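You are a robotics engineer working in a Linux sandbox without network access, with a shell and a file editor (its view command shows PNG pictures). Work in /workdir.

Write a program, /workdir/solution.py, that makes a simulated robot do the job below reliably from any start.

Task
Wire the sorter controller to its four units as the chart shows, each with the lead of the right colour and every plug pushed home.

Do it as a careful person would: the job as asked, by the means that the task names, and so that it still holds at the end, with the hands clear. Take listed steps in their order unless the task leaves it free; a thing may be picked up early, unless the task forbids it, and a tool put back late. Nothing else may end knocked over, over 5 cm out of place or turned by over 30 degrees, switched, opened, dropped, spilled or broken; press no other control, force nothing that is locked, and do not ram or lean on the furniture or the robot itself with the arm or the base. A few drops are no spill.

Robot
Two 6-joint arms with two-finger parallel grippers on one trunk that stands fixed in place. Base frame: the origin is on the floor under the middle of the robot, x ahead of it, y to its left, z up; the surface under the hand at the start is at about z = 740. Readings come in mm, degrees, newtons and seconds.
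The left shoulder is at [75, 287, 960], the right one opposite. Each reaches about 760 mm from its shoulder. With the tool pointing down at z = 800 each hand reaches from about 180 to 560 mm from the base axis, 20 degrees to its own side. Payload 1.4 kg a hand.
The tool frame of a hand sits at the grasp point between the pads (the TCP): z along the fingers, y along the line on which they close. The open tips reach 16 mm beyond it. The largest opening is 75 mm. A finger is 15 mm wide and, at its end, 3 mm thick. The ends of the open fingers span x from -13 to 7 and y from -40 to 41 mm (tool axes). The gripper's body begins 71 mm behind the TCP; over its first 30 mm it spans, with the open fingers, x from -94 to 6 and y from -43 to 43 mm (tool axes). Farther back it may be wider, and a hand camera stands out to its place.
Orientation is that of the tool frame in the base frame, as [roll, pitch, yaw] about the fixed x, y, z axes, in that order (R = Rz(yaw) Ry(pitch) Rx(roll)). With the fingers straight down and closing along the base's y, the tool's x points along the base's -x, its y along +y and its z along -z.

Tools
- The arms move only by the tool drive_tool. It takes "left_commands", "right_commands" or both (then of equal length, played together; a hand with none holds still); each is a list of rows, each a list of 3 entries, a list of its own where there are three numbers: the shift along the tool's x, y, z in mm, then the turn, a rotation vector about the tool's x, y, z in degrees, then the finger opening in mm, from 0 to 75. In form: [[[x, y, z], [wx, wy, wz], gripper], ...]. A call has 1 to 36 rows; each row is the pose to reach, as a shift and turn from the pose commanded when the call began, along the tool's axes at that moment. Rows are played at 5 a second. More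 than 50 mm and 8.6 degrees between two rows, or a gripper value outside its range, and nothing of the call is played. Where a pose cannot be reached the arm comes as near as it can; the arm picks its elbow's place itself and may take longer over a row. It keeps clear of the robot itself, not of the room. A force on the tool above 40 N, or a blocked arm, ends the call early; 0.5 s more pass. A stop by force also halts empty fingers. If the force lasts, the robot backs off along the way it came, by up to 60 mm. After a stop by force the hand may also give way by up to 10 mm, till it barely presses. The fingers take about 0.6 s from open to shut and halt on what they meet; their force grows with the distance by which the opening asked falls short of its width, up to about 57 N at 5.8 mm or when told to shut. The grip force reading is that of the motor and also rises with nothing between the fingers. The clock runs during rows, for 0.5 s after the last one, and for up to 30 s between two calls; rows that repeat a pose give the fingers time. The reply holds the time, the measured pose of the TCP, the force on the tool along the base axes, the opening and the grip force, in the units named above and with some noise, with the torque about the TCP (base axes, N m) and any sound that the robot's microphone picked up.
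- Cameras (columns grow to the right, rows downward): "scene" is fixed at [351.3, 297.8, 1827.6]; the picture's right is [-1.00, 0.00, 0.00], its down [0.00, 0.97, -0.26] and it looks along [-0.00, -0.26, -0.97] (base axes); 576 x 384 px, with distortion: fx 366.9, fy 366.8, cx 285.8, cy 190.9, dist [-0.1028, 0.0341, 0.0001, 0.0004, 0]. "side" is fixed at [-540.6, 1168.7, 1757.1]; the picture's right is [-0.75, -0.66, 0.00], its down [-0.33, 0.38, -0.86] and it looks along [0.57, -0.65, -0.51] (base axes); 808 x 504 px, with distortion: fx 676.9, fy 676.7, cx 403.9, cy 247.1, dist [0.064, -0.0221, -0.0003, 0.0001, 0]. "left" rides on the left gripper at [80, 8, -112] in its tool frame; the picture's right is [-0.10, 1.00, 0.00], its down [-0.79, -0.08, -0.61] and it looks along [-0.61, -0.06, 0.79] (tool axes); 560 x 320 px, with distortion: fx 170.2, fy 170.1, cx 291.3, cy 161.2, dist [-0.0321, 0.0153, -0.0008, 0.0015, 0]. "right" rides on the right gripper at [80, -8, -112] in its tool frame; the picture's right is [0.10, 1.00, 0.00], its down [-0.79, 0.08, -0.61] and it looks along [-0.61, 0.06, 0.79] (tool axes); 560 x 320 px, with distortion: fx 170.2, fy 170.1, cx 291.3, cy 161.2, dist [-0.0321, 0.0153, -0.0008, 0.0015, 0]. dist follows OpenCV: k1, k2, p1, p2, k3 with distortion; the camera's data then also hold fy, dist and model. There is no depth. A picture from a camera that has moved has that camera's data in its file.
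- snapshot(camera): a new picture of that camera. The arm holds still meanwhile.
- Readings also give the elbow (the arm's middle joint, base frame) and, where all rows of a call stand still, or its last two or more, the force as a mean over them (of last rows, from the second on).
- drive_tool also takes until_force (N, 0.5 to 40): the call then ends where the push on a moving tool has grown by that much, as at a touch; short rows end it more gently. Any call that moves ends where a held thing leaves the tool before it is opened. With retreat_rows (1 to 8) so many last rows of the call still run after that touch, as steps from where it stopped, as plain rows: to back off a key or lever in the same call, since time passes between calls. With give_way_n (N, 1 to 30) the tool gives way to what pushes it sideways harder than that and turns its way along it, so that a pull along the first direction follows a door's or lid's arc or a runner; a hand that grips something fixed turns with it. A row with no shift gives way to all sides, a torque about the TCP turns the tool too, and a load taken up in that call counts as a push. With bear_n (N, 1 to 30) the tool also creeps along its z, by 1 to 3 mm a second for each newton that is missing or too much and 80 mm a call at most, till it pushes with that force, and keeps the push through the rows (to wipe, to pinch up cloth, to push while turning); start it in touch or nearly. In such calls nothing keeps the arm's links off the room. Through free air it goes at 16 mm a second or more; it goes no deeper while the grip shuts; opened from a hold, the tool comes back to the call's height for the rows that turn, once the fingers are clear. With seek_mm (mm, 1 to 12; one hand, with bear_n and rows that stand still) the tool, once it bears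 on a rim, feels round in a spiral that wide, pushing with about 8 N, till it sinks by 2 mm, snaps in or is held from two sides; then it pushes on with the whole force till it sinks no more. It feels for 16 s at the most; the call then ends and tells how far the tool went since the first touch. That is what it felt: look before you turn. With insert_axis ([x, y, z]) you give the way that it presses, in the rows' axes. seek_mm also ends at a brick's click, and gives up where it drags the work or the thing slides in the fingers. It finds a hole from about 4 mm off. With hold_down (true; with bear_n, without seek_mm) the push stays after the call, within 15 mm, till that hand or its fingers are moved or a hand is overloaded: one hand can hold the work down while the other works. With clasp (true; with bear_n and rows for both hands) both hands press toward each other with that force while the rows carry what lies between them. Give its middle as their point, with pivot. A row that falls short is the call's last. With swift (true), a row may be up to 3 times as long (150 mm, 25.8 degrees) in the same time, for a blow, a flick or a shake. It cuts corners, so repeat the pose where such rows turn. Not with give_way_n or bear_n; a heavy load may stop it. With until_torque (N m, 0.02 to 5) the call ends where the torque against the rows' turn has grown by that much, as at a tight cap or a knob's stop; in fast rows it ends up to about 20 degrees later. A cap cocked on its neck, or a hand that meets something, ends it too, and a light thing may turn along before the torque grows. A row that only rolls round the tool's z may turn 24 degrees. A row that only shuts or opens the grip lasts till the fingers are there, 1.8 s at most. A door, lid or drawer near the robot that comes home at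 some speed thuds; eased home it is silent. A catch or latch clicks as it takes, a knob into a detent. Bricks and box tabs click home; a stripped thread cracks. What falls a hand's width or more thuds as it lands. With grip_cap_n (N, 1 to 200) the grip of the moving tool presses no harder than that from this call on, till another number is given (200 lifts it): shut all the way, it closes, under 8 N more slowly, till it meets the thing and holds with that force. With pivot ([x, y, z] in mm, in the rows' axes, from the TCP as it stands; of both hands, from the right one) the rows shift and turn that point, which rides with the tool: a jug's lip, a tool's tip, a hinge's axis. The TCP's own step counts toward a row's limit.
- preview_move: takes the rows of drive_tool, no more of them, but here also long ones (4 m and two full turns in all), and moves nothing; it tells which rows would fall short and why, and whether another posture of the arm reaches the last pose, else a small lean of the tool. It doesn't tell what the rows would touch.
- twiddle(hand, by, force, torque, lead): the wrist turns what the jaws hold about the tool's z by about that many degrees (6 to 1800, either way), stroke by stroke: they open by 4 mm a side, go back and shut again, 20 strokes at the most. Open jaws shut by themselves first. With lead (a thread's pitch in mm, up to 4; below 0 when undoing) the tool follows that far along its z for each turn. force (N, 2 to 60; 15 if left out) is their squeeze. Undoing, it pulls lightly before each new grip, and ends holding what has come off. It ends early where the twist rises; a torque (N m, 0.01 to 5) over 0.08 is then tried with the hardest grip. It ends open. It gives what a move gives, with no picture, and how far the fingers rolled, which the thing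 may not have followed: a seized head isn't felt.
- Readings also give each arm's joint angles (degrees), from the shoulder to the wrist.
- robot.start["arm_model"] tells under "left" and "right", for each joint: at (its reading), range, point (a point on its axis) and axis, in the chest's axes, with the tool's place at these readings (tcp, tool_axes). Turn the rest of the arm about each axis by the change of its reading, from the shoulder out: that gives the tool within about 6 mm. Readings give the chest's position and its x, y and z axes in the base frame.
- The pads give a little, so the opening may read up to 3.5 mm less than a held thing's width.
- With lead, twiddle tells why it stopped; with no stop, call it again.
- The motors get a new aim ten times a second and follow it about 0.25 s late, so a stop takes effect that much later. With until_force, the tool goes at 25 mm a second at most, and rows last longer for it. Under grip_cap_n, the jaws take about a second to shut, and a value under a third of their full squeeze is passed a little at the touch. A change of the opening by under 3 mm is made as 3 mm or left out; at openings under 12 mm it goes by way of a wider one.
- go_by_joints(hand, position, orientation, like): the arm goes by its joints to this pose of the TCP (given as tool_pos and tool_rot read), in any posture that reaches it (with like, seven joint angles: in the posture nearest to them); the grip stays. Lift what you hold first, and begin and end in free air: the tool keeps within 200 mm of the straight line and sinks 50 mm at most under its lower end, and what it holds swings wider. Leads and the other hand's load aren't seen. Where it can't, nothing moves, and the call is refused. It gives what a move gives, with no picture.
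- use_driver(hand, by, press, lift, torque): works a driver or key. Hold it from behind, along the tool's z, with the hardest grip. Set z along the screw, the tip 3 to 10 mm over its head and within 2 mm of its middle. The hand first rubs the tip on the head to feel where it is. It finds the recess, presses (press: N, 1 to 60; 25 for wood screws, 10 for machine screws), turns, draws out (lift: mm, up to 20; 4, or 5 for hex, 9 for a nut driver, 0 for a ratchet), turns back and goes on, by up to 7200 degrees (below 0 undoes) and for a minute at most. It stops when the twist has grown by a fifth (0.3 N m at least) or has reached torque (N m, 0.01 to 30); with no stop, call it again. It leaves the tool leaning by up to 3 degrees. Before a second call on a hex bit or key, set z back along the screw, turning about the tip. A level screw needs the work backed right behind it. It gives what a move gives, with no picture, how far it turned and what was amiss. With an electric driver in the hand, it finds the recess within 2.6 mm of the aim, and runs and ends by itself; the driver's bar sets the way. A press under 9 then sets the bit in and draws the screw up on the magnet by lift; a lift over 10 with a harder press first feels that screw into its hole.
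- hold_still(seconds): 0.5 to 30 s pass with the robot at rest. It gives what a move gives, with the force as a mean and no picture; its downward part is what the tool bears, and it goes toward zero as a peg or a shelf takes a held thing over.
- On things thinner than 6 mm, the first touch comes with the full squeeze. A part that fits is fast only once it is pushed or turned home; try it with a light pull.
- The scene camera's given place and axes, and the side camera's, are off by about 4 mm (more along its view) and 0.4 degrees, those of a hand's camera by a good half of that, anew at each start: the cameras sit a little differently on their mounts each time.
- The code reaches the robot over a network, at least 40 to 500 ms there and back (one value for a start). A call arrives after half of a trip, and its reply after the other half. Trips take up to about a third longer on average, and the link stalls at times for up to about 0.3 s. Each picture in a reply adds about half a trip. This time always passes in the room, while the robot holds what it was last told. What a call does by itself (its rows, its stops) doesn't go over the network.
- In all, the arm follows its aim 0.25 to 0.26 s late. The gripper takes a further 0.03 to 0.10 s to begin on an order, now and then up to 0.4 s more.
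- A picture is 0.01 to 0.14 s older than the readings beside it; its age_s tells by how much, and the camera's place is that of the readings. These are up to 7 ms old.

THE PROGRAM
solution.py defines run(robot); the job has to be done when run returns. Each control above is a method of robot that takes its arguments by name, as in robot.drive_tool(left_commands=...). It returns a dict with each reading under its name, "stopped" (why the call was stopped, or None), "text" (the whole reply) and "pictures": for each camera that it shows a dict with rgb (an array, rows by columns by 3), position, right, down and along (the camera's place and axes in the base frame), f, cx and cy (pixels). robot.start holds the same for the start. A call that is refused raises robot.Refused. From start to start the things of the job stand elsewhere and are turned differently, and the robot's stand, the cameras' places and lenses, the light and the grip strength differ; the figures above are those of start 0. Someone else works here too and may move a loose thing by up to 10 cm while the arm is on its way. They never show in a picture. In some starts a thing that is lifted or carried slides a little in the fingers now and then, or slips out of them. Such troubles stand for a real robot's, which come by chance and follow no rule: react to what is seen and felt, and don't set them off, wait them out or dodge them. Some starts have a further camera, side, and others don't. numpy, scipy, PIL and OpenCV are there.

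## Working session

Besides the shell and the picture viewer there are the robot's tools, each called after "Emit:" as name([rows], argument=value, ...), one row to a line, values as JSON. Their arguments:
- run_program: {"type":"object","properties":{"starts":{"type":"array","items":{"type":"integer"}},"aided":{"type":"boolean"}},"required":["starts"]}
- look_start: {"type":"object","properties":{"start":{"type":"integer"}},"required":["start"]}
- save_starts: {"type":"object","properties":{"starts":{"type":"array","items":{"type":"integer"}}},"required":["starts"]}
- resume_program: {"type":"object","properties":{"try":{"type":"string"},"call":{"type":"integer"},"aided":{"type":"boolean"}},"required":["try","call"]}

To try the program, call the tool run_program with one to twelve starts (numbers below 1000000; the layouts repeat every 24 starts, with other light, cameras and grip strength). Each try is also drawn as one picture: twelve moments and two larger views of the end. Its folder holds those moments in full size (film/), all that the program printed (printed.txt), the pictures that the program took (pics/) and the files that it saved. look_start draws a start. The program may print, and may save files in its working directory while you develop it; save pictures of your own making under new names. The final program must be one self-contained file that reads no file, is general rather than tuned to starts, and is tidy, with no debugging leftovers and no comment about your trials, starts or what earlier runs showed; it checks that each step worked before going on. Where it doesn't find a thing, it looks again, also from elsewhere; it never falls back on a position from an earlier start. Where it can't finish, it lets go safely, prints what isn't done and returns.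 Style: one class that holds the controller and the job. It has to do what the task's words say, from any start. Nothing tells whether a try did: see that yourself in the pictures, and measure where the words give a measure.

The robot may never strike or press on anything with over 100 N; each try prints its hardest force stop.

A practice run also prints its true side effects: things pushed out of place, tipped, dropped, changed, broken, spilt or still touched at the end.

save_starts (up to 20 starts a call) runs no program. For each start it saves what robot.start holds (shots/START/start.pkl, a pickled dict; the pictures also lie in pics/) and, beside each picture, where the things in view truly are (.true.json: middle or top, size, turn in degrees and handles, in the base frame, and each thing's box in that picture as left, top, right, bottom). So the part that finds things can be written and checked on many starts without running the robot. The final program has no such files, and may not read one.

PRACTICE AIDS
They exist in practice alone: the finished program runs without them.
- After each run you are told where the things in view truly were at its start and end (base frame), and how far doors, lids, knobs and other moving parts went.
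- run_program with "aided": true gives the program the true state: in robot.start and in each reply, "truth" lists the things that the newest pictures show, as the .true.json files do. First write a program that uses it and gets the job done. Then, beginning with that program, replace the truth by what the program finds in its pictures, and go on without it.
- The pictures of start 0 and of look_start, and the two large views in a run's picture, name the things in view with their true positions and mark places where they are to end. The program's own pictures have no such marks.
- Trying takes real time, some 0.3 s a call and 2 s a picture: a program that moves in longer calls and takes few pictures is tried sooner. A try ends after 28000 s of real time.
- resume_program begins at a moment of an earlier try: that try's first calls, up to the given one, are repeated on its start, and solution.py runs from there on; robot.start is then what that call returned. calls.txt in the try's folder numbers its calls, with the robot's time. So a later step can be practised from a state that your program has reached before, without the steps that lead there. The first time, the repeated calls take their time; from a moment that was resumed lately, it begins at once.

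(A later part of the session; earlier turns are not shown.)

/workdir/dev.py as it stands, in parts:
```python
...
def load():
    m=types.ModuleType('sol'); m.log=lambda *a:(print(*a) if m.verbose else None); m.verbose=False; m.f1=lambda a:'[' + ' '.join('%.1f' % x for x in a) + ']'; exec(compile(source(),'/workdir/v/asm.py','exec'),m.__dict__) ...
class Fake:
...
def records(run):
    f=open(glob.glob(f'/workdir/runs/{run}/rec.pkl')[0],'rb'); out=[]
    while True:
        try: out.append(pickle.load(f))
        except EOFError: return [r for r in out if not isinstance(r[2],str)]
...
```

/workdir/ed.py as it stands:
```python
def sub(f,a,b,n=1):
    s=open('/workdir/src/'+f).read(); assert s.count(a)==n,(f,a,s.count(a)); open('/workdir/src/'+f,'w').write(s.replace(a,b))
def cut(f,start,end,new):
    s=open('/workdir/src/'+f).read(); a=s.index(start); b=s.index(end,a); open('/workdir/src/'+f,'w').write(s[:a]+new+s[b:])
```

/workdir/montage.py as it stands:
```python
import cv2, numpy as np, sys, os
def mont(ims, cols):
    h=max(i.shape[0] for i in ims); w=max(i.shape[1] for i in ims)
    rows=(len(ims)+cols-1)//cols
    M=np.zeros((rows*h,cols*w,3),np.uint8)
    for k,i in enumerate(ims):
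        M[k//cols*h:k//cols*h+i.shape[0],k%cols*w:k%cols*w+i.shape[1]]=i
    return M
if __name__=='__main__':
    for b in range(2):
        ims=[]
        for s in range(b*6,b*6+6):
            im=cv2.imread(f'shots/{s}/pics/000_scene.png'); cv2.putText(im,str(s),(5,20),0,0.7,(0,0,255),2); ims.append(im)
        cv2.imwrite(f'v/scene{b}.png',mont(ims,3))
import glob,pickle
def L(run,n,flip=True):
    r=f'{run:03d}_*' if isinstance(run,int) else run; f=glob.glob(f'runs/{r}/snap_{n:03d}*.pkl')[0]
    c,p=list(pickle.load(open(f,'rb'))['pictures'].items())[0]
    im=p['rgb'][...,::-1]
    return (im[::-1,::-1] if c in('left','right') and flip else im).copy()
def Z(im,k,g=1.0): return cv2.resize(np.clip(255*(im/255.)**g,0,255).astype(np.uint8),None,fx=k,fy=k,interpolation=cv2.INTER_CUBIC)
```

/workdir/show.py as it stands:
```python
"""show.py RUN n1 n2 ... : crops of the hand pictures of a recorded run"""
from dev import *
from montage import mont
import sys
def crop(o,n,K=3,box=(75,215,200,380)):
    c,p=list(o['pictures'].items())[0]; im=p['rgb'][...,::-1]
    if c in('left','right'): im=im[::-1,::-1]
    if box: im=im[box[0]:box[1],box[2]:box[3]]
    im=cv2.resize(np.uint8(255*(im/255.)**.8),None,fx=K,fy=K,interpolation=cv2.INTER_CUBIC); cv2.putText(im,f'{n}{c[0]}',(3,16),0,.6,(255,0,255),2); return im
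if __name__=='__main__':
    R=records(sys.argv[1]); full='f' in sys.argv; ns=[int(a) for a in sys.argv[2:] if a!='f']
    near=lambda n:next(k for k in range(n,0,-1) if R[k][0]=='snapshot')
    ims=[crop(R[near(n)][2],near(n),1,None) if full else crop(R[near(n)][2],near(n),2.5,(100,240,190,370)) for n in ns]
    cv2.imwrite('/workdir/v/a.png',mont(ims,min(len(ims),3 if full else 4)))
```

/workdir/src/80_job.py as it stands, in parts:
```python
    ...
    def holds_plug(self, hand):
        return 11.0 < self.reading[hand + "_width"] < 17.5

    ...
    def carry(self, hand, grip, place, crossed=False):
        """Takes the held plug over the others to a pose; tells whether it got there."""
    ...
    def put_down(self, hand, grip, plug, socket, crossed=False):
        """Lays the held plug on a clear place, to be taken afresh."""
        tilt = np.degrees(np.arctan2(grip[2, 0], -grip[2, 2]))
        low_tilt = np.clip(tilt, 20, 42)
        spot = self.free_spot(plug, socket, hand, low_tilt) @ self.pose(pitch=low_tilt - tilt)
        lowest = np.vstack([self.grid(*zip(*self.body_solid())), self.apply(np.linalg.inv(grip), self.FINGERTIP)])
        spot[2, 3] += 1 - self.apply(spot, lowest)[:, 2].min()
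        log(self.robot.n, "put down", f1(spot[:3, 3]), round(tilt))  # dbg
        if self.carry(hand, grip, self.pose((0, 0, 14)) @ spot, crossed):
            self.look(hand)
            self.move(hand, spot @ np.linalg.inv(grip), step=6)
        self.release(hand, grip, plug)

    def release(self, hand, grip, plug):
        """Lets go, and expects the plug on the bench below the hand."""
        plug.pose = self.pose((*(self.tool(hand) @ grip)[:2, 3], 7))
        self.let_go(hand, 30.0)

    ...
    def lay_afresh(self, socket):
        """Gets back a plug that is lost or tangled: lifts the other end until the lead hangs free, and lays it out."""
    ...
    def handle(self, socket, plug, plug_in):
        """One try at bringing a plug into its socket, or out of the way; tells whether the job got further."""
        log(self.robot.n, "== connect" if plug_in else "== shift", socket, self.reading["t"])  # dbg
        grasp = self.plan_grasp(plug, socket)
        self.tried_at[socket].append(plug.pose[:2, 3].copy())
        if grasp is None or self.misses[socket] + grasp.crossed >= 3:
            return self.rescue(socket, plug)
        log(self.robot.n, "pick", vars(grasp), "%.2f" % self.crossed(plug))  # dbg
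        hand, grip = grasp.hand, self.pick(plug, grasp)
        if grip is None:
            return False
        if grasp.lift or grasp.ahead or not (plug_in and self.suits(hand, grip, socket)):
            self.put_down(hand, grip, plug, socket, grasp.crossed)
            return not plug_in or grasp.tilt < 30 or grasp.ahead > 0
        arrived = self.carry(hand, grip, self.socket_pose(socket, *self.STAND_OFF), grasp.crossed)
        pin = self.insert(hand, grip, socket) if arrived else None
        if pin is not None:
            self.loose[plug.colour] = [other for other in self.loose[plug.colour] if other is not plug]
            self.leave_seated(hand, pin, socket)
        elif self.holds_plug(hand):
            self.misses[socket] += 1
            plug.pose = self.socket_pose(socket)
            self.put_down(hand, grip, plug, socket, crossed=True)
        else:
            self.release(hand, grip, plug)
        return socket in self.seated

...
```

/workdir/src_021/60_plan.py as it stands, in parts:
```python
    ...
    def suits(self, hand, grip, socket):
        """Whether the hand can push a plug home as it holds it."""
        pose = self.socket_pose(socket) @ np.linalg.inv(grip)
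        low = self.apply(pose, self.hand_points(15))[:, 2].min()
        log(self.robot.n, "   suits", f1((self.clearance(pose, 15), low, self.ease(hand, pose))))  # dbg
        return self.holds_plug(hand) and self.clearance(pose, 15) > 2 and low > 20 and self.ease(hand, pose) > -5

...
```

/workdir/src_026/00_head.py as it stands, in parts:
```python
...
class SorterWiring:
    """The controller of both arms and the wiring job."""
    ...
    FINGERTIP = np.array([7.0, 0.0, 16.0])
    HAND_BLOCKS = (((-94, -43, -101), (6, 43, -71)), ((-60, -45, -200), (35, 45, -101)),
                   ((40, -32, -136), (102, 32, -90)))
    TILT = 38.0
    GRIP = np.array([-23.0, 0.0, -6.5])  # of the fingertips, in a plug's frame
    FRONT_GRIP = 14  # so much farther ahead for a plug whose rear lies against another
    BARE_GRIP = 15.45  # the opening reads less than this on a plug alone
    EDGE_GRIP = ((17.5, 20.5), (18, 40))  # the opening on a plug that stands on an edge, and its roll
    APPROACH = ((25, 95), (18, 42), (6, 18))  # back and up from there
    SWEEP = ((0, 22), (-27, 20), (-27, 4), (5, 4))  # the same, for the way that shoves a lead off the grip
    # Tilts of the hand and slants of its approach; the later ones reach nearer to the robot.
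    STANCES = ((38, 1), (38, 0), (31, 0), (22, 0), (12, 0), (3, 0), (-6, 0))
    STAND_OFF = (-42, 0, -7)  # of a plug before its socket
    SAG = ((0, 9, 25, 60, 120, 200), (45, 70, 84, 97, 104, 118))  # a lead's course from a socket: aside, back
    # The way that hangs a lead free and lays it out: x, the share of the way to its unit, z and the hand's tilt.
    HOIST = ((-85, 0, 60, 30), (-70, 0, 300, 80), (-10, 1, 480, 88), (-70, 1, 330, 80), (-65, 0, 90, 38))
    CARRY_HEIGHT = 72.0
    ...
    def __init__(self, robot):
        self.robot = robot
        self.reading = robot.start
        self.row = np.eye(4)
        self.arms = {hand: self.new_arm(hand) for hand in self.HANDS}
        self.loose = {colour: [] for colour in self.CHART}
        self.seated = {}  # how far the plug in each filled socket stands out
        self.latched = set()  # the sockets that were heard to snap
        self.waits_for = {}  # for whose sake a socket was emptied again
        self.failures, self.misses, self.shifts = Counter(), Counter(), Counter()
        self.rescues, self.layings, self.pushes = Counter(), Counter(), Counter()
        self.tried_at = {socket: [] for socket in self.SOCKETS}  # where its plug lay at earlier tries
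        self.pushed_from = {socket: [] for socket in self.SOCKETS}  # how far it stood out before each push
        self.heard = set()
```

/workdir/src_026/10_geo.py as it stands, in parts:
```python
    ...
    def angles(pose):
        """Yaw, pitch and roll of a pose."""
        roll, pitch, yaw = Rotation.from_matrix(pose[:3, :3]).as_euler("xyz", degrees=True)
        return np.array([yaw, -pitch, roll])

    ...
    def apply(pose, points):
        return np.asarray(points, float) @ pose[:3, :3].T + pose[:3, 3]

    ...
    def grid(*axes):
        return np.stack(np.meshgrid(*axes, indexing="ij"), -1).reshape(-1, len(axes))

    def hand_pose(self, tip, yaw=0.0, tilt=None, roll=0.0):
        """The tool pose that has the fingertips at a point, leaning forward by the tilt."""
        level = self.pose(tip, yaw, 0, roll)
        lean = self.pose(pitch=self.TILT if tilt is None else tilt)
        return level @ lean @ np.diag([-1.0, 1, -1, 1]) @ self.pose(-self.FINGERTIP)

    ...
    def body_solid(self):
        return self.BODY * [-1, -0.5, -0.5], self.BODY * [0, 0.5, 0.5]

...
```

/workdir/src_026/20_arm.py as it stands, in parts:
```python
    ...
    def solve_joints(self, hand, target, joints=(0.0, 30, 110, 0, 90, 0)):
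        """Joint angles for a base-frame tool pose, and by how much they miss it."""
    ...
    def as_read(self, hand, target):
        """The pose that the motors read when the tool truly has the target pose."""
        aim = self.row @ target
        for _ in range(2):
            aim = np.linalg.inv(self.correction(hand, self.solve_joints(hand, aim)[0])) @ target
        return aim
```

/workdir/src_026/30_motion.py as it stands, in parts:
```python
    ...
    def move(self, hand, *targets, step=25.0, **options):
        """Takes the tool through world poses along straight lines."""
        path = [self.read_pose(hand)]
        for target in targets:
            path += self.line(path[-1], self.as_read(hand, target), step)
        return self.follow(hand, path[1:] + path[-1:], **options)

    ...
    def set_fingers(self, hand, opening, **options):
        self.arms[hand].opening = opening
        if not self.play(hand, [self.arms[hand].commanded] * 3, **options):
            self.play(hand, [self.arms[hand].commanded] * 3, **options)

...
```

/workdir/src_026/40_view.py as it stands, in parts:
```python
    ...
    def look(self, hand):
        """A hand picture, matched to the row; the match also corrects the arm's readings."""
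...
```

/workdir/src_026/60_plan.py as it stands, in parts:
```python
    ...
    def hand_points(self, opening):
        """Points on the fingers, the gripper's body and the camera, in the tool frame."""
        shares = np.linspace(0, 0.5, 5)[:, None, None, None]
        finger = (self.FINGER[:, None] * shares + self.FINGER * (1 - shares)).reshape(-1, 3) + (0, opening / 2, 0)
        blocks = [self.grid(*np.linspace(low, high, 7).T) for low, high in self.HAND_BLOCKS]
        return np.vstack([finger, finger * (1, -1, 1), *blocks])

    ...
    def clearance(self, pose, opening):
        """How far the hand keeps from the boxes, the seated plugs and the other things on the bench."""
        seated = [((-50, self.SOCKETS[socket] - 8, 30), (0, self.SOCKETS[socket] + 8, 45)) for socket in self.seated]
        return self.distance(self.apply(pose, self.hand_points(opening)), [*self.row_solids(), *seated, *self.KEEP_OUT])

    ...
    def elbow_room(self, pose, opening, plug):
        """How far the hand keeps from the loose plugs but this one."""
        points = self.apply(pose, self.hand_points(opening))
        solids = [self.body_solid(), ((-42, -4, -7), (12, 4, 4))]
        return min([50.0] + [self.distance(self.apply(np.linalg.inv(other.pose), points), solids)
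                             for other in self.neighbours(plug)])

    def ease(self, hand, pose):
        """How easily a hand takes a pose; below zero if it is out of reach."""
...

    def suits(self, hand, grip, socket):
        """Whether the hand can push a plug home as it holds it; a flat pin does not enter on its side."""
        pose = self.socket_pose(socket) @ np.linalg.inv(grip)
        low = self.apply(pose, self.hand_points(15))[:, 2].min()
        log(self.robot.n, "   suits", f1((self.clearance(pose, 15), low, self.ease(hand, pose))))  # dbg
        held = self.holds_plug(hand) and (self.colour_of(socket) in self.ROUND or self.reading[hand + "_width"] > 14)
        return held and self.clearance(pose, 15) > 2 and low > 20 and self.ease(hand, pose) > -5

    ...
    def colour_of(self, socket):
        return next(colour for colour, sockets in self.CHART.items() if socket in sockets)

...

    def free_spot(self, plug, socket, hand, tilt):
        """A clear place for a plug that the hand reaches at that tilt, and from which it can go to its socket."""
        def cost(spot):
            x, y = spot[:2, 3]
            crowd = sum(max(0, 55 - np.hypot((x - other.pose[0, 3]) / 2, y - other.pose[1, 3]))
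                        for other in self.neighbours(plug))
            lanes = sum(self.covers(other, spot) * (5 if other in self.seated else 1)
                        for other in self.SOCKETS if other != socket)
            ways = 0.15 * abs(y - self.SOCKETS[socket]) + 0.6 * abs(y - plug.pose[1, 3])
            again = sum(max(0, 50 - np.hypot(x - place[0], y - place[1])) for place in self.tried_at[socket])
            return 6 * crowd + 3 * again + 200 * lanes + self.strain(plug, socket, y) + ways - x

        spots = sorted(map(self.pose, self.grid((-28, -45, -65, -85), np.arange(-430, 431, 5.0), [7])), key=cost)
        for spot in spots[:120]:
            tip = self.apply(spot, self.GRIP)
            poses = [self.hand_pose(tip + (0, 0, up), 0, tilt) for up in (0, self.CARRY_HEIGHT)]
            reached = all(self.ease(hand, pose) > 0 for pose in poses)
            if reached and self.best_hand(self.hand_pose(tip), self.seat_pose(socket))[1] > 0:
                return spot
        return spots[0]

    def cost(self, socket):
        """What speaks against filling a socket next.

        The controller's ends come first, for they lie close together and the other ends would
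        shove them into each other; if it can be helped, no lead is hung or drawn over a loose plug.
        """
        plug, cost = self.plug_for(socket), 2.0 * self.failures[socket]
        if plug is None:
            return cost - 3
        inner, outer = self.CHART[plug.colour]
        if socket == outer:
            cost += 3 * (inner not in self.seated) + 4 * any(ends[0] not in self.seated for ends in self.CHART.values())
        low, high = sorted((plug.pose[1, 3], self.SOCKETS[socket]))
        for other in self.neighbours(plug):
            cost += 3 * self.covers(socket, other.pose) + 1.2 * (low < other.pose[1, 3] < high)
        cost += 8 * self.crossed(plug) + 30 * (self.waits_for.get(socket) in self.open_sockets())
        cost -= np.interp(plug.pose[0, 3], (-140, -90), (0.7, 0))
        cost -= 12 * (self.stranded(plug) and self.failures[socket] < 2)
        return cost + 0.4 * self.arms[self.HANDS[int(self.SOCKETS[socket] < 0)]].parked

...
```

```bash
cd /workdir && cp -r src src_026b 2>/dev/null; rm -rf src_026b; python3 - <<'EOF'
from ed import *
sub('00_head.py','''    APPROACH = (''','''    TIPPING = 68  # rolled so far, a plug that lay on its side falls onto its broad face
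    APPROACH = (''')
sub('00_head.py','''        self.rescues, self.layings, self.pushes = Counter(), Counter(), Counter()
''','''        self.rescues, self.layings, self.rollings, self.pushes = Counter(), Counter(), Counter(), Counter()
''')
sub('60_plan.py','''        """Whether the hand can push a plug home as it holds it; a flat pin does not enter on its side."""''','''        """Whether the hand can push a plug home as it holds it."""''')
sub('60_plan.py','''        held = self.holds_plug(hand) and (self.colour_of(socket) in self.ROUND or self.reading[hand + "_width"] > 14)
''','''        held = self.holds_plug(hand) and not self.on_its_side(hand, socket)
''')
sub('60_plan.py','''    def suits(self''','''    def on_its_side(self, hand, socket):
        """Whether the hand holds a plug by its broad faces, so that its flat pin would not enter."""
        return self.colour_of(socket) not in self.ROUND and self.reading[hand + "_width"] < self.BODY[2]

    def suits(self''')
sub('60_plan.py','''    def free_spot(self, plug, socket, hand, tilt):
        """A clear place for a plug that the hand reaches at that tilt, and from which it can go to its socket."""
''','''    def clear_spots(self, plug, socket):
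        """Places on the bench for a plug, the clearest and handiest first."""
''')
sub('60_plan.py','''        spots = sorted(map(self.pose, self.grid((-28, -45, -65, -85), np.arange(-430, 431, 5.0), [7])), key=cost)
        for spot in spots[:120]:
''','''        return sorted(map(self.pose, self.grid((-28, -45, -65, -85), np.arange(-430, 431, 5.0), [7])), key=cost)[:120]

    def free_spot(self, plug, socket, hand, tilt):
        """A clear place for a plug that the hand reaches at that tilt, and from which it can go to its socket."""
        spots = self.clear_spots(plug, socket)
        for spot in spots:
''')
sub('60_plan.py','''    def cost(self, socket):
        """What speaks''','''    def tipping_pose(self, plug, socket, hand, grip, way):
        """A pose on the bench, nose down and rolled that way, from which a held plug tips over; or None."""
        for spot in self.clear_spots(plug, socket):
            pose = self.resting(spot @ self.pose((0, 0, 0), 0, min(0, 24 - self.tilt_of(grip)), way * self.TIPPING), grip)
            tools = [self.pose((0, 0, up)) @ pose @ np.linalg.inv(grip) for up in (0, 40)]
            if all(min(self.clearance(tool, 24), self.elbow_room(tool, 24, plug)) > 8 and self.ease(hand, tool) > 0
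                   for tool in tools):
                return pose
        return None

    @staticmethod
    def tilt_of(grip):
        return np.degrees(np.arctan2(grip[2, 0], -grip[2, 2]))

    def resting(self, pose, grip):
        """The pose of a held plug, at the height at which it or the fingertips all but touch the bench."""
        lowest = np.vstack([self.grid(*zip(*self.body_solid())), self.apply(np.linalg.inv(grip), self.FINGERTIP)])
        return self.pose((0, 0, 1 - self.apply(pose, lowest)[:, 2].min())) @ pose

    def cost(self, socket):
        """What speaks''')
cut('80_job.py','''        tilt = np.degrees(np.arctan2(grip[2, 0], -grip[2, 2]))
''','''        log(self.robot.n, "put down"''','''        tilt = self.tilt_of(grip)
        low_tilt = np.clip(tilt, 20, 42)
        spot = self.resting(self.free_spot(plug, socket, hand, low_tilt) @ self.pose(pitch=low_tilt - tilt), grip)
''')
sub('80_job.py','''    def release(self''','''    def roll_over(self, hand, grip, plug, socket, crossed):
        """Tips a plug that is held on its side onto its broad face, one way or the other; tells whether it could."""
        self.rollings[socket] += 1
        way = (-1) ** self.rollings[socket]
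        poses = (self.tipping_pose(plug, socket, hand, grip, way) for way in (way, -way))
        pose = next((pose for pose in poses if pose is not None), None)
        if pose is None or self.rollings[socket] % 4 == 0:
            self.put_down(hand, grip, plug, socket, crossed)
            return self.lay_afresh(socket)
        log(self.robot.n, "roll over", f1(pose[:3, 3]), f1(self.angles(pose)))  # dbg
        upright = self.pose((*pose[:2, 3], 50))
        if self.carry(hand, grip, upright, crossed):
            for up, step in ((25, 30), (1, 6)):
                self.move(hand, self.pose((0, 0, up)) @ pose @ np.linalg.inv(grip), step=step)
                self.look(hand)
            self.set_fingers(hand, 24.0)
            clear = self.tool(hand) @ self.pose((0, 0, -40))
            self.look(hand)  # dbg
            self.move(hand, clear, step=8)
            self.look(hand)  # dbg
            self.move(hand, self.pose((0, 0, 30)) @ clear, self.pose((-20, 0, 30)) @ upright @ np.linalg.inv(grip), step=30)
        self.release(hand, grip, plug)
        return True

    def release(self''')
sub('80_job.py','''        if grasp.lift or grasp.ahead or not (plug_in''','''        if plug_in and self.on_its_side(hand, socket):
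            return self.roll_over(hand, grip, plug, socket, grasp.crossed)
        if grasp.lift or grasp.ahead or not (plug_in''')
EOF
cat > t_tip.py <<'EOF'
from dev import *
import types
m=load(); st=pickle.load(open('shots/10/start.pkl','rb')); J=m.SorterWiring(Fake(st)); import pickle as pk
rows=pk.load(open('v/rows.pkl','rb'))
for rx in (483,533):
  J.row=J.pose((rx,0,740))
  for socket,y,hand in (('SENSOR',290,'left'),('SENSOR',400,'left'),('COUNTER',-290,'right'),('B',25,'left'),('B',60,'right'),('C',-25,'right')):
    J.seated={s:0 for s in J.SOCKETS if s!=socket}
    plug=types.SimpleNamespace(colour=J.colour_of(socket),pose=J.pose((-40,y,7)))
    for tilt in (38,22):
      grip=np.linalg.inv(J.hand_pose(J.apply(plug.pose,J.GRIP),0,tilt))@plug.pose
      for way in (1,-1):
        p=J.tipping_pose(plug,socket,hand,grip,way)
        if p is None: print(rx,socket,hand,tilt,way,None); continue
        T=p@np.linalg.inv(grip); z=J.apply(T,J.hand_points(13))[:,2]
        print(rx,socket,hand,tilt,way,p[:3,3],J.angles(p),'low finger %.1f blocks %.1f'%(z[:1440].min(),z[1440:].min()),'ease %.0f'%J.ease(hand,T),J.solve_joints(hand,J.as_read(hand,T))[0].round())
print(J.arms['left'].limits.T)
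EOF
python3 t_tip.py
```

```text
483 SENSOR left 38 1 [-65.   285.    10.74] [  0. -14.  68.] low finger 5.8 blocks 13.2 ease 87 [ 31.  47. 122.   1. 154.  -8.]
483 SENSOR left 38 -1 [-28.   290.    10.74] [  0. -14. -68.] low finger 5.8 blocks 13.2 ease 86 [-25.  49. 121. -11.  28.  22.]
483 SENSOR left 22 1 [-85.   270.    11.04] [ 0. -0. 68.] low finger 0.3 blocks -0.9 ease 66 [ 34.  59. 101.  46. 157.  37.]
483 SENSOR left 22 -1 [-28.   290.    11.04] [  0.  -0. -68.] low finger 0.3 blocks -0.9 ease 66 [-24.  58. 101.  23.  20. -11.]
483 SENSOR left 38 1 [-65.   345.    10.74] [  0. -14.  68.] low finger 5.8 blocks 13.2 ease 99 [ 22.  45. 134. -27. 151. -28.]
483 SENSOR left 38 -1 [-28.   345.    10.74] [  0. -14. -68.] low finger 5.8 blocks 13.2 ease 73 [-32.  53. 108.  12.  26.   6.]
483 SENSOR left 22 1 [-65.   350.    11.04] [ 0. -0. 68.] low finger 0.3 blocks -0.9 ease 84 [ 21.  51. 119.   2. 159.   0.]
483 SENSOR left 22 -1 [-28.   345.    11.04] [  0.  -0. -68.] low finger 0.3 blocks -0.9 ease 49 [-31.  66.  84.  50.  22. -30.]
483 COUNTER right 38 1 [ -28.   -290.     10.74] [  0. -14.  68.] low finger 5.8 blocks 13.2 ease 86 [-25.  49. 121. -11.  28.  22.]
483 COUNTER right 38 -1 [ -65.   -285.     10.74] [  0. -14. -68.] low finger 5.8 blocks 13.2 ease 87 [ 31.  47. 122.   1. 154.  -8.]
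483 COUNTER right 22 1 [ -28.   -290.     11.04] [ 0. -0. 68.] low finger 0.3 blocks -0.9 ease 66 [-24.  58. 101.  23.  20. -11.]
483 COUNTER right 22 -1 [ -85.   -270.     11.04] [  0.  -0. -68.] low finger 0.3 blocks -0.9 ease 66 [ 34.  59. 101.  46. 157.  37.]
483 B left 38 1 [-65.   335.    10.74] [  0. -14.  68.] low finger 5.8 blocks 13.2 ease 98 [ 23.  45. 133. -22. 152. -25.]
483 B left 38 -1 [-28.   335.    10.74] [  0. -14. -68.] low finger 5.8 blocks 13.2 ease 76 [-31.  52. 111.   8.  26.   9.]
483 B left 22 1 [-85.   340.    11.04] [ 0. -0. 68.] low finger 0.3 blocks -0.9 ease 85 [ 24.  51. 120.   9. 160.   9.]
483 B left 22 -1 [-28.   335.    11.04] [  0.  -0. -68.] low finger 0.3 blocks -0.9 ease 52 [-30.  64.  87.  46.  21. -27.]
483 B right 38 1 [-65.   335.    10.74] [  0. -14.  68.] low finger 5.8 blocks 13.2 ease 23 [ 60.  79.  58. -22.  95.  90.]
483 B right 38 -1 None
483 B right 22 1 [-85.   340.    11.04] [ 0. -0. 68.] low finger 0.3 blocks -0.9 ease 22 [ 58.  83.  57. -29.  82.  78.]
483 B right 22 -1 None
483 C right 38 1 [ -28.   -335.     10.74] [  0. -14.  68.] low finger 5.8 blocks 13.2 ease 76 [-31.  52. 111.   8.  26.   9.]
483 C right 38 -1 [ -65.   -335.     10.74] [  0. -14. -68.] low finger 5.8 blocks 13.2 ease 98 [ 23.  45. 133. -22. 152. -25.]
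483 C right 22 1 [ -28.   -335.     11.04] [ 0. -0. 68.] low finger 0.3 blocks -0.9 ease 52 [-30.  64.  87.  46.  21. -27.]
483 C right 22 -1 [ -85.   -340.     11.04] [  0.  -0. -68.] low finger 0.3 blocks -0.9 ease 85 [ 24.  51. 120.   9. 160.   9.]
533 SENSOR left 38 1 [-65.   285.    10.74] [  0. -14.  68.] low finger 5.8 blocks 13.2 ease 78 [ 27.  51. 113.  -1. 153. -17.]
533 SENSOR left 38 -1 [-28.   290.    10.74] [  0. -14. -68.] low finger 5.8 blocks 13.2 ease 74 [-22.  54. 109.  -9.  29.  28.]
533 SENSOR left 22 1 [-85.   270.    11.04] [ 0. -0. 68.] low finger 0.3 blocks -0.9 ease 56 [ 30.  63.  91.  44. 159.  27.]
533 SENSOR left 22 -1 [-28.   290.    11.04] [  0.  -0. -68.] low finger 0.3 blocks -0.9 ease 54 [-22.  63.  89.  23.  20.  -3.]
533 SENSOR left 38 1 [-65.   345.    10.74] [  0. -14.  68.] low finger 5.8 blocks 13.2 ease 89 [ 19.  49. 124. -24. 149. -33.]
533 SENSOR left 38 -1 [-28.   345.    10.74] [  0. -14. -68.] low finger 5.8 blocks 13.2 ease 62 [-29.  57.  97.  11.  27.  14.]
533 SENSOR left 22 1 [-65.   350.    11.04] [ 0. -0. 68.] low finger 0.3 blocks -0.9 ease 73 [ 18.  56. 108.   2. 159.  -7.]
533 SENSOR left 22 -1 [-28.   345.    11.04] [  0.  -0. -68.] low finger 0.3 blocks -0.9 ease 35 [-28.  71.  70.  50.  21. -21.]
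533 COUNTER right 38 1 [ -28.   -290.     10.74] [  0. -14.  68.] low finger 5.8 blocks 13.2 ease 74 [-22.  54. 109.  -9.  29.  28.]
533 COUNTER right 38 -1 [ -65.   -285.     10.74] [  0. -14. -68.] low finger 5.8 blocks 13.2 ease 78 [ 27.  51. 113.  -1. 153. -17.]
533 COUNTER right 22 1 [ -28.   -290.     11.04] [ 0. -0. 68.] low finger 0.3 blocks -0.9 ease 54 [-22.  63.  89.  23.  20.  -3.]
533 COUNTER right 22 -1 [ -85.   -270.     11.04] [  0.  -0. -68.] low finger 0.3 blocks -0.9 ease 56 [ 30.  63.  91.  44. 159.  27.]
533 B left 38 1 [-65.   335.    10.74] [  0. -14.  68.] low finger 5.8 blocks 13.2 ease 87 [ 20.  49. 122. -20. 150. -31.]
533 B left 38 -1 [-28.   335.    10.74] [  0. -14. -68.] low finger 5.8 blocks 13.2 ease 65 [-27.  56. 100.   7.  27.  16.]
533 B left 22 1 [-85.   340.    11.04] [ 0. -0. 68.] low finger 0.3 blocks -0.9 ease 75 [ 20.  54. 110.   7. 159.  -0.]
533 B left 22 -1 [-28.   335.    11.04] [  0.  -0. -68.] low finger 0.3 blocks -0.9 ease 39 [-27.  69.  74.  46.  21. -18.]
533 B right 38 1 [-65.   335.    10.74] [  0. -14.  68.] low finger 5.8 blocks 13.2 ease 4 [ 55.  88.  39. -11.  91.  88.]
533 B right 38 -1 None
533 B right 22 1 None
533 B right 22 -1 None
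533 C right 38 1 [ -28.   -335.     10.74] [  0. -14.  68.] low finger 5.8 blocks 13.2 ease 65 [-27.  56. 100.   7.  27.  16.]
533 C right 38 -1 [ -65.   -335.     10.74] [  0. -14. -68.] low finger 5.8 blocks 13.2 ease 87 [ 20.  49. 122. -20. 150. -31.]
533 C right 22 1 [ -28.   -335.     11.04] [ 0. -0. 68.] low finger 0.3 blocks -0.9 ease 39 [-27.  69.  74.  46.  21. -18.]
533 C right 22 -1 [ -85.   -340.     11.04] [  0.  -0. -68.] low finger 0.3 blocks -0.9 ease 75 [ 20.  54. 110.   7. 159.  -0.]
[[-148.  -88.    2.  -88.    2. -118.]
 [ 173.  118.  175.   88.  178.  118.]]
```

```bash
cd /workdir && python3 - <<'EOF'
from ed import *
sub('00_head.py','''    TIPPING = 68  # rolled so far, a plug that lay on its side falls onto its broad face
''','''    TIPPING = (-14, 68)  # at this pitch and roll a plug that is held on its side falls onto its broad face
''')
cut('60_plan.py','''        for spot in self.clear_spots(plug, socket):
            pose = self.resting''','''    @staticmethod
    def tilt_of''','''        def has_room(tool):
            low = self.apply(tool, self.hand_points(self.BODY[2]))[:, 2].min()
            return low > 1 and min(self.clearance(tool, 24), self.elbow_room(tool, 24, plug), self.ease(hand, tool)) > 8

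        tipped = self.pose(pitch=self.TIPPING[0], roll=way * self.TIPPING[1])
        for pose in [self.resting(spot @ tipped, grip) for spot in self.clear_spots(plug, socket)]:
            if all(has_room(self.pose((0, 0, up)) @ pose @ np.linalg.inv(grip)) for up in (0, 40)):
                return pose
        return None

''')
EOF
sed -i 's/for tilt in (38,22)/for tilt in (48,38,22,3)/; s/for rx in (483,533)/for rx in (483,)/' t_tip.py; python3 t_tip.py | head -16;  python3 mkres.py 057_start154:351:ALL
```

```text
483 SENSOR left 48 1 [-45.   290.    10.74] [  0. -14.  68.] low finger 5.8 blocks 12.2 ease 99 [ 29.  46. 134. -33. 150. -30.]
483 SENSOR left 48 -1 [-28.   290.    10.74] [  0. -14. -68.] low finger 5.8 blocks 12.2 ease 99 [-25.  47. 134. -40.  33.  37.]
483 SENSOR left 38 1 [-65.   285.    10.74] [  0. -14.  68.] low finger 5.8 blocks 13.2 ease 87 [ 31.  47. 122.   1. 154.  -8.]
483 SENSOR left 38 -1 [-28.   290.    10.74] [  0. -14. -68.] low finger 5.8 blocks 13.2 ease 86 [-25.  49. 121. -11.  28.  22.]
483 SENSOR left 22 1 [-65.   345.    10.74] [  0. -14.  68.] low finger 5.1 blocks 3.6 ease 75 [ 20.  53. 110.  22. 155.  -0.]
483 SENSOR left 22 -1 [-28.   290.    10.74] [  0. -14. -68.] low finger 5.1 blocks 3.6 ease 57 [-23.  60.  92.  38.  26.  -6.]
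483 SENSOR left 3 1 None
483 SENSOR left 3 -1 None
483 SENSOR left 48 1 [-28.   345.    10.74] [  0. -14.  68.] low finger 5.8 blocks 12.2 ease 90 [ 19.  48. 138. -51. 143. -45.]
483 SENSOR left 48 -1 [-28.   345.    10.74] [  0. -14. -68.] low finger 5.8 blocks 12.2 ease 89 [-33.  48. 124. -19.  28.  23.]
483 SENSOR left 38 1 [-65.   345.    10.74] [  0. -14.  68.] low finger 5.8 blocks 13.2 ease 99 [ 22.  45. 134. -27. 151. -28.]
483 SENSOR left 38 -1 [-28.   345.    10.74] [  0. -14. -68.] low finger 5.8 blocks 13.2 ease 73 [-32.  53. 108.  12.  26.   6.]
483 SENSOR left 22 1 [-65.   345.    10.74] [  0. -14.  68.] low finger 5.1 blocks 3.6 ease 75 [ 20.  53. 110.  22. 155.  -0.]
483 SENSOR left 22 -1 [-28.   345.    10.74] [  0. -14. -68.] low finger 5.1 blocks 3.6 ease 42 [-30.  68.  77.  59.  28. -21.]
483 SENSOR left 3 1 None
483 SENSOR left 3 -1 None
1785 lines
[(617.6, [483.0, 4.6], 'ALL')]
```

```bash
cd /workdir && python3 - <<'EOF'
from ed import *
sub('80_job.py','''        if plug_in and self.on_its_side(hand, socket):''','''        if plug_in and grasp.tilt > 30 and self.on_its_side(hand, socket):''')
EOF
python3 mkres.py 057_start154:351:ALL
```

```text
1785 lines
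[(617.6, [483.0, 4.6], 'ALL')]
```

Emit:
resume_program(try="057_start154", call=351, aided=true)

```text
start 154: the program ran to its end; ended at 1562 s after 543 calls; force stops 1, the hardest at 40 N; side effects: none; picture: runs/058_start154/film.png
truly, at the start (base frame, mm): yellow lead middle [331.0, 230.0, 744.0]; yellow plug middle [404.0, 431.0, 747.0], turned -85.0 degrees; yellow plug middle [435.0, 43.0, 747.0], turned -87.0 degrees; red lead middle [330.0, 236.0, 744.0]; red plug middle [407.0, 376.0, 747.0], turned -94.0 degrees; red plug middle [376.0, 84.0, 748.0], turned -97.0 degrees; white lead middle [399.0, -204.0, 743.0]; white plug middle [450.0, 4.0, 747.0], turned -80.0 degrees; white plug middle [520.0, -380.0, 747.0], turned -80.0 degrees; blue lead middle [369.0, -274.0, 744.0]; blue plug middle [436.0, -131.0, 747.0], turned -92.0 degrees; blue plug middle [431.0, -420.0, 747.0], turned -91.0 degrees
truly, at the end (base frame, mm): yellow lead middle [383.0, 139.0, 761.0]; yellow plug middle [476.0, 295.0, 778.0], turned -90.0 degrees; yellow plug middle [475.0, 30.0, 778.0], turned -90.0 degrees; red lead middle [397.0, 65.0, 763.0]; red plug middle [473.0, 191.0, 778.0], turned -93.0 degrees; red plug middle [473.0, -70.0, 778.0], turned -90.0 degrees; white lead middle [382.0, -74.0, 759.0]; white plug middle [474.0, 80.0, 778.0], turned -91.0 degrees; white plug middle [474.0, -181.0, 778.0], turned -88.0 degrees; blue lead middle [399.0, -150.0, 758.0]; blue plug middle [475.0, -20.0, 778.0], turned -91.0 degrees; blue plug middle [475.0, -285.0, 778.0], turned -90.0 degrees; sorting cup middle [493.0, -535.0, 762.0], turned -90.0 degrees; scrap tray middle [558.0, 580.0, 755.0], turned -90.0 degrees; bearing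 ball middle [439.0, -613.0, 761.0], turned -90.0 degrees; bearing ball middle [397.0, -613.0, 761.0], turned -90.0 degrees
```

```bash
cd /workdir; grep -v "seat \|follow\|miss \|view \|suits\|grip \[" runs/058_start154/log.txt | cut -c1-170 | head -170
```

```text
21 == connect GATES 653.4
21 haul left 3 [-31.8 178.6 14.0 1.0] 0 40 0 28
24    aim [-21.1 3.4 26.0] 1.00 33.2
30    pinch 3.2 [-54.6 182.6 15.9] [-1.8, -0.1, 1.2]
31    pinched {'white': 0.0, 'yellow': 0.0, 'blue': 0.0, 'red': 0.25}
38 == connect GATES 681.1
38 haul left 3 [-33.2 181.6 9.0 1.0] 0 40 0 28
41    aim [-0.0 0.0 0.0] 1.00 15.7
47    pinch 14.7 [-32.1 181.7 3.8] [-3.9, 2.5, 6.5]
48    pinched {'white': 0.0, 'yellow': 0.0, 'blue': 0.0, 'red': 0.0}
52 == connect GATES 702.5
52 haul left 5 [-45.6 166.3 14.0 1.0] 0 25 0 28
55    aim [-19.9 9.7 27.0] 1.00 25.6
61    pinch 3.5 [-68.6 177.9 16.9] [-1.1, -0.1, 0.3]
62    pinched {'white': 0.0, 'yellow': 0.0, 'blue': 0.0, 'red': 0.26}
67 == connect SENSOR 726.3
67 pick {'hand': 'left', 'tilt': 38, 'slant': 1, 'opening': 34, 'ahead': 0, 'aside': 0, 'lift': 0, 'roll': 0, 'crossed': np.False_} 0.00
79    shut 13.1 57.4
80 roll over [-28.0 270.0 10.7] [0.0 -14.0 -68.0]
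94 == connect SENSOR 765.1
94 pick {'hand': 'left', 'tilt': 38, 'slant': 1, 'opening': 34, 'ahead': 0, 'aside': 0, 'lift': 0, 'roll': 0, 'crossed': np.False_} 0.00
106    shut 13.1 56.7
107 roll over [-85.0 290.0 10.7] [0.0 -14.0 68.0]
121 == connect SENSOR 802.4
121 pick {'hand': 'left', 'tilt': 38, 'slant': 1, 'opening': 34, 'ahead': 0, 'aside': 0, 'lift': 0, 'roll': 0, 'crossed': np.False_} 0.00
133    shut 13.1 56.7
134 roll over [-28.0 240.0 10.7] [0.0 -14.0 -68.0]
148 == connect SENSOR 842.3
148 pick {'hand': 'left', 'tilt': 38, 'slant': 1, 'opening': 34, 'ahead': 0, 'aside': 0, 'lift': 0, 'roll': 0, 'crossed': np.False_} 0.00
157    shut 13.1 56.8
158 put down [-28.0 230.0 8.0] 39
163 == unplug B 866.3
173    shut 15.0 57.1
174    heard pop
174    push -14 0 [-9.3 0.4 -8.4] {'pop'}
177 put down [-28.0 25.0 8.0] 38
186 == connect B 912.8
186 pick {'hand': 'left', 'tilt': 38, 'slant': 1, 'opening': 34, 'ahead': 0, 'aside': 0, 'lift': 0, 'roll': 0, 'crossed': np.True_} 0.11
194    sweep 6.2
198    shut 15.0 57.1
202    trim [-1.7 -0.3 0.9]
205    feel 0 [-0.9 0.4 1.3] [11.5 9.8 12.7]
206    feel 2.5 [11.5 9.8 12.7] [14.6 -11.0 8.7]
207    feel -2.5 [14.6 -11.0 8.7] [18.4 1.5 5.3]
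208    push 22 0 [18.0 1.0 5.1] set()
209    feel 5 [18.0 1.0 5.1] [16.1 -2.2 5.2]
210    push 22 0 [17.9 0.5 4.8] set()
211    push 27 0 [18.3 0.6 4.7] set()
218 == connect B 979.9
218 pick {'hand': 'left', 'tilt': 12, 'slant': 0, 'opening': 26, 'ahead': 0, 'aside': 2, 'lift': 0, 'roll': -12, 'crossed': np.False_} 0.00
226    sweep -4.4
243 == connect B 1017.6
243 haul right 21 [-142.8 -75.9 -21.0 1.0] 0 25 0 28
248    aim [-6.7 4.5 12.5] 1.00 51.9
254    pinch 3.5 [-151.8 -72.6 2.1] [0.4, -0.2, 3.8]
255    pinched {'white': 0.0, 'yellow': 0.86, 'blue': 0.0, 'red': 0.0}
261 == connect B 1052.0
261 == unplug A 1052.0
271    shut 15.0 56.9
272    heard pop
272    push -14 0 [-11.3 0.8 -6.0] {'pop'}
273 put down [-28.0 105.0 8.0] 39
282 == connect B 1085.9
282 pick {'hand': 'left', 'tilt': 38, 'slant': 1, 'opening': 34, 'ahead': 0, 'aside': 0, 'lift': 0, 'roll': -12, 'crossed': np.False_} 0.00
294    shut 15.4 57.0
298    trim [-1.3 -0.7 2.1]
301    feel 0 [-0.8 0.8 0.4] [6.2 8.1 10.4]
302    feel 2.5 [6.2 8.1 10.4] [4.9 -8.1 6.7]
303    feel -2.5 [4.9 -8.1 6.7] [6.4 2.0 4.7]
304    push 22 0 [6.3 1.8 7.9] set()
305    feel 5 [6.3 1.8 7.9] [5.1 -8.6 8.5]
306    feel -5 [5.1 -8.6 8.5] [7.2 1.2 2.0]
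307    push 22 0 [6.3 1.0 3.9] set()
310    trim [-1.4 -0.4 1.5]
313    feel 0 [-1.1 0.6 0.4] [5.8 7.9 10.5]
314    feel 2.5 [5.8 7.9 10.5] [5.1 -8.0 5.7]
315    feel -2.5 [5.1 -8.0 5.7] [6.2 2.2 4.8]
316    push 22 0 [5.7 1.8 7.2] set()
317    feel 5 [5.7 1.8 7.2] [4.7 -8.7 8.3]
318    feel -5 [4.7 -8.7 8.3] [7.1 1.3 2.4]
319    push 22 0 [13.7 -0.5 0.4] set()
320    heard snap
320    push 27 0 [18.8 0.6 0.4] {'snap'}
327 == connect A 1195.2
327 pick {'hand': 'left', 'tilt': 38, 'slant': 1, 'opening': 34, 'ahead': 0, 'aside': 0, 'lift': 0, 'roll': 0, 'crossed': np.False_} 0.00
339    shut 15.0 57.0
343    trim [-1.4 -0.4 1.5]
346    feel 0 [-0.6 -0.4 -0.1] [3.7 7.5 8.1]
347    feel 2.5 [3.7 7.5 8.1] [2.4 -7.6 5.4]
348    feel -2.5 [2.4 -7.6 5.4] [3.9 4.1 3.9]
349    feel 5 [3.9 4.1 3.9] [2.8 -8.7 8.1]
350    feel -5 [2.8 -8.7 8.1] [5.1 0.7 1.8]
351    push 22 0 [9.1 -0.4 1.3] set()
352    heard snap
352    push 27 0 [13.0 0.0 1.5] {'snap'}
357 == push again GATES 1257.7
367    shut 15.0 57.2
368    push 22 0 [10.2 0.7 0.8] set()
369    push 27 0 [10.9 2.4 0.7] set()
370    push 31 0 [11.1 2.5 1.0] set()
375 == push again GATES 1287.6
385    shut 15.0 57.2
386    push 22 0 [10.2 0.0 0.8] set()
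387    push 27 0 [10.3 0.2 0.8] set()
388    push 31 0 [10.6 0.3 0.8] set()
393 == unplug GATES 1317.7
403    shut 15.0 57.5
404    heard pop
404    push -14 0 [-13.5 0.4 -7.3] {'pop'}
405 put down [-28.0 170.0 8.0] 38
414 == connect SENSOR 1350.2
414 pick {'hand': 'left', 'tilt': 38, 'slant': 1, 'opening': 26, 'ahead': 0, 'aside': 2, 'lift': 0, 'roll': -12, 'crossed': np.False_} 0.00
422    sweep -5.6
439 == connect SENSOR 1380.0
439 pick {'hand': 'left', 'tilt': 38, 'slant': 1, 'opening': 26, 'ahead': 0, 'aside': 2, 'lift': 0, 'roll': -12, 'crossed': np.False_} 0.00
447    sweep -5.0
464 == connect SENSOR 1408.3
464 pick {'hand': 'left', 'tilt': 38, 'slant': 1, 'opening': 30, 'ahead': 0, 'aside': 2, 'lift': 0, 'roll': -12, 'crossed': np.False_} 0.00
472    sweep -6.1
479    shut 15.4 56.5
483    trim [1.2 -0.8 1.8]
486    feel 0 [-2.1 0.3 -0.7] [2.6 7.6 6.8]
487    feel 2.5 [2.6 7.6 6.8] [2.6 -4.4 9.4]
488    feel -2.5 [2.6 -4.4 9.4] [2.9 3.3 2.6]
489    push 22 0 [3.5 1.5 2.0] set()
490    feel 5 [3.5 1.5 2.0] [2.9 -9.2 6.8]
491    feel -5 [2.9 -9.2 6.8] [4.2 2.5 1.3]
492    push 22 0 [9.2 -0.4 0.5] set()
493    heard snap
493    push 27 0 [15.9 -0.1 0.4] {'snap'}
500 == connect GATES 1478.1
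500 pick {'hand': 'left', 'tilt': 38, 'slant': 1, 'opening': 34, 'ahead': 0, 'aside': 0, 'lift': 0, 'roll': 0, 'crossed': np.False_} 0.00
511    shut 15.0 57.8
515    trim [-0.9 -0.3 0.6]
518    feel 0 [-0.8 0.3 0.3] [2.2 8.0 5.9]
519    feel 2.5 [2.2 8.0 5.9] [1.2 -9.0 6.0]
520    feel -2.5 [1.2 -9.0 6.0] [2.2 2.7 1.8]
521    push 22 0 [4.0 0.5 0.2] set()
522    feel 5 [4.0 0.5 0.2] [1.3 -8.6 7.1]
523    feel -5 [1.3 -8.6 7.1] [3.2 1.1 0.8]
524    push 22 0 [6.7 -0.4 0.6] set()
525    heard snap
525    push 27 0 [10.8 -0.1 0.7] {'snap'}
END {'BELT': np.float64(0.02935275798858951), 'COUNTER': np.float64(0.07773541790301247), 'C': np.float64(0.0199040655779424), 'D': np.float64(0.5366599721378922), 'B': n
```

```bash
cd /workdir && head -24 runs/058_start154/log.txt | cut -c1-150; python3 - <<'EOF'
from dev import *
R=records('058_start154'); print([n for n in range(78,150) if R[n][0]=='snapshot'])
EOF
python3 t_truth.py 058_start154 y 60 200 | cut -c1-200
```

```text
6    seat BELT -0.1 0.85 1.00 row 0.74
6    seat COUNTER 0.6 0.79 0.00 row 0.74
8    seat A -0.2 0.90 1.00 row 0.72
8    seat B 0.2 0.91 1.00 row 0.72
8    seat C 0.1 0.90 1.00 row 0.72
8    seat D 0.1 0.74 1.00 row 0.72
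10 view right [-57.3 -41.1 112.4] 0.78 y1.8(-17,317,12,-1) r1.3(29,-43,0,0)
12 view right [-44.0 -41.9 117.0] 0.76 y1.8(-17,317,12,-1)
14 view right [-66.5 -0.2 113.6] 0.79 y1.8(-17,317,12,-1)
16 view right [-66.6 -125.5 113.5] 0.78 y1.8(-17,317,12,-1)
19 view left [-71.2 125.9 122.0] 0.81 y*1.8(-15,319,21,0) r*2.0(33,193,-3,9)
21 view left [-53.1 193.4 113.2] 0.80 y*1.8(-16,318,26,0) r*1.9(30,182,0,10)
21 == connect GATES 653.4
21 haul left 3 [-31.8 178.6 14.0 1.0] 0 40 0 28
24    aim [-21.1 3.4 26.0] 1.00 33.2
30    pinch 3.2 [-54.6 182.6 15.9] [-1.8, -0.1, 1.2]
31    pinched {'white': 0.0, 'yellow': 0.0, 'blue': 0.0, 'red': 0.25}
36 view left [-132.2 184.9 114.7] 0.80 y*1.7(-12,319,26,0) r*2.2(39,183,1,19)
38 view left [-47.0 181.9 115.4] 0.81 y*1.7(-17,320,29,0) r*2.0(30,183,2,10)
38 == connect GATES 681.1
38 haul left 3 [-33.2 181.6 9.0 1.0] 0 40 0 28
41    aim [-0.0 0.0 0.0] 1.00 15.7
47    pinch 14.7 [-32.1 181.7 3.8] [-3.9, 2.5, 6.5]
48    pinched {'white': 0.0, 'yellow': 0.0, 'blue': 0.0, 'red': 0.0}
[78, 80, 83, 85, 87, 89, 94, 97, 99, 101, 103, 105, 107, 110, 112, 114, 116, 121, 124, 126, 128, 130, 132, 134, 137, 139, 141, 143, 148]
79 y(-26,317,8|117,-7) ; 81 y(-40,278,51|80,-6) ; 82 y(-42,278,33|169,-14) ; 84 y(-40,274,12|168,-14) ; 86 y(-25,273,9|53,-11) ; 88 y(-33,298,8|101,-7) ; 106 y(-30,295,9|100,-9) ; 108 y(-96,298,53|87,
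```

```bash
cd /workdir && python3 show.py 058_start154 80 83 85 87 89 94 101 107 110 112 114 116 121 128 134 137 139 141 143 148
```

```text
(no output)
```

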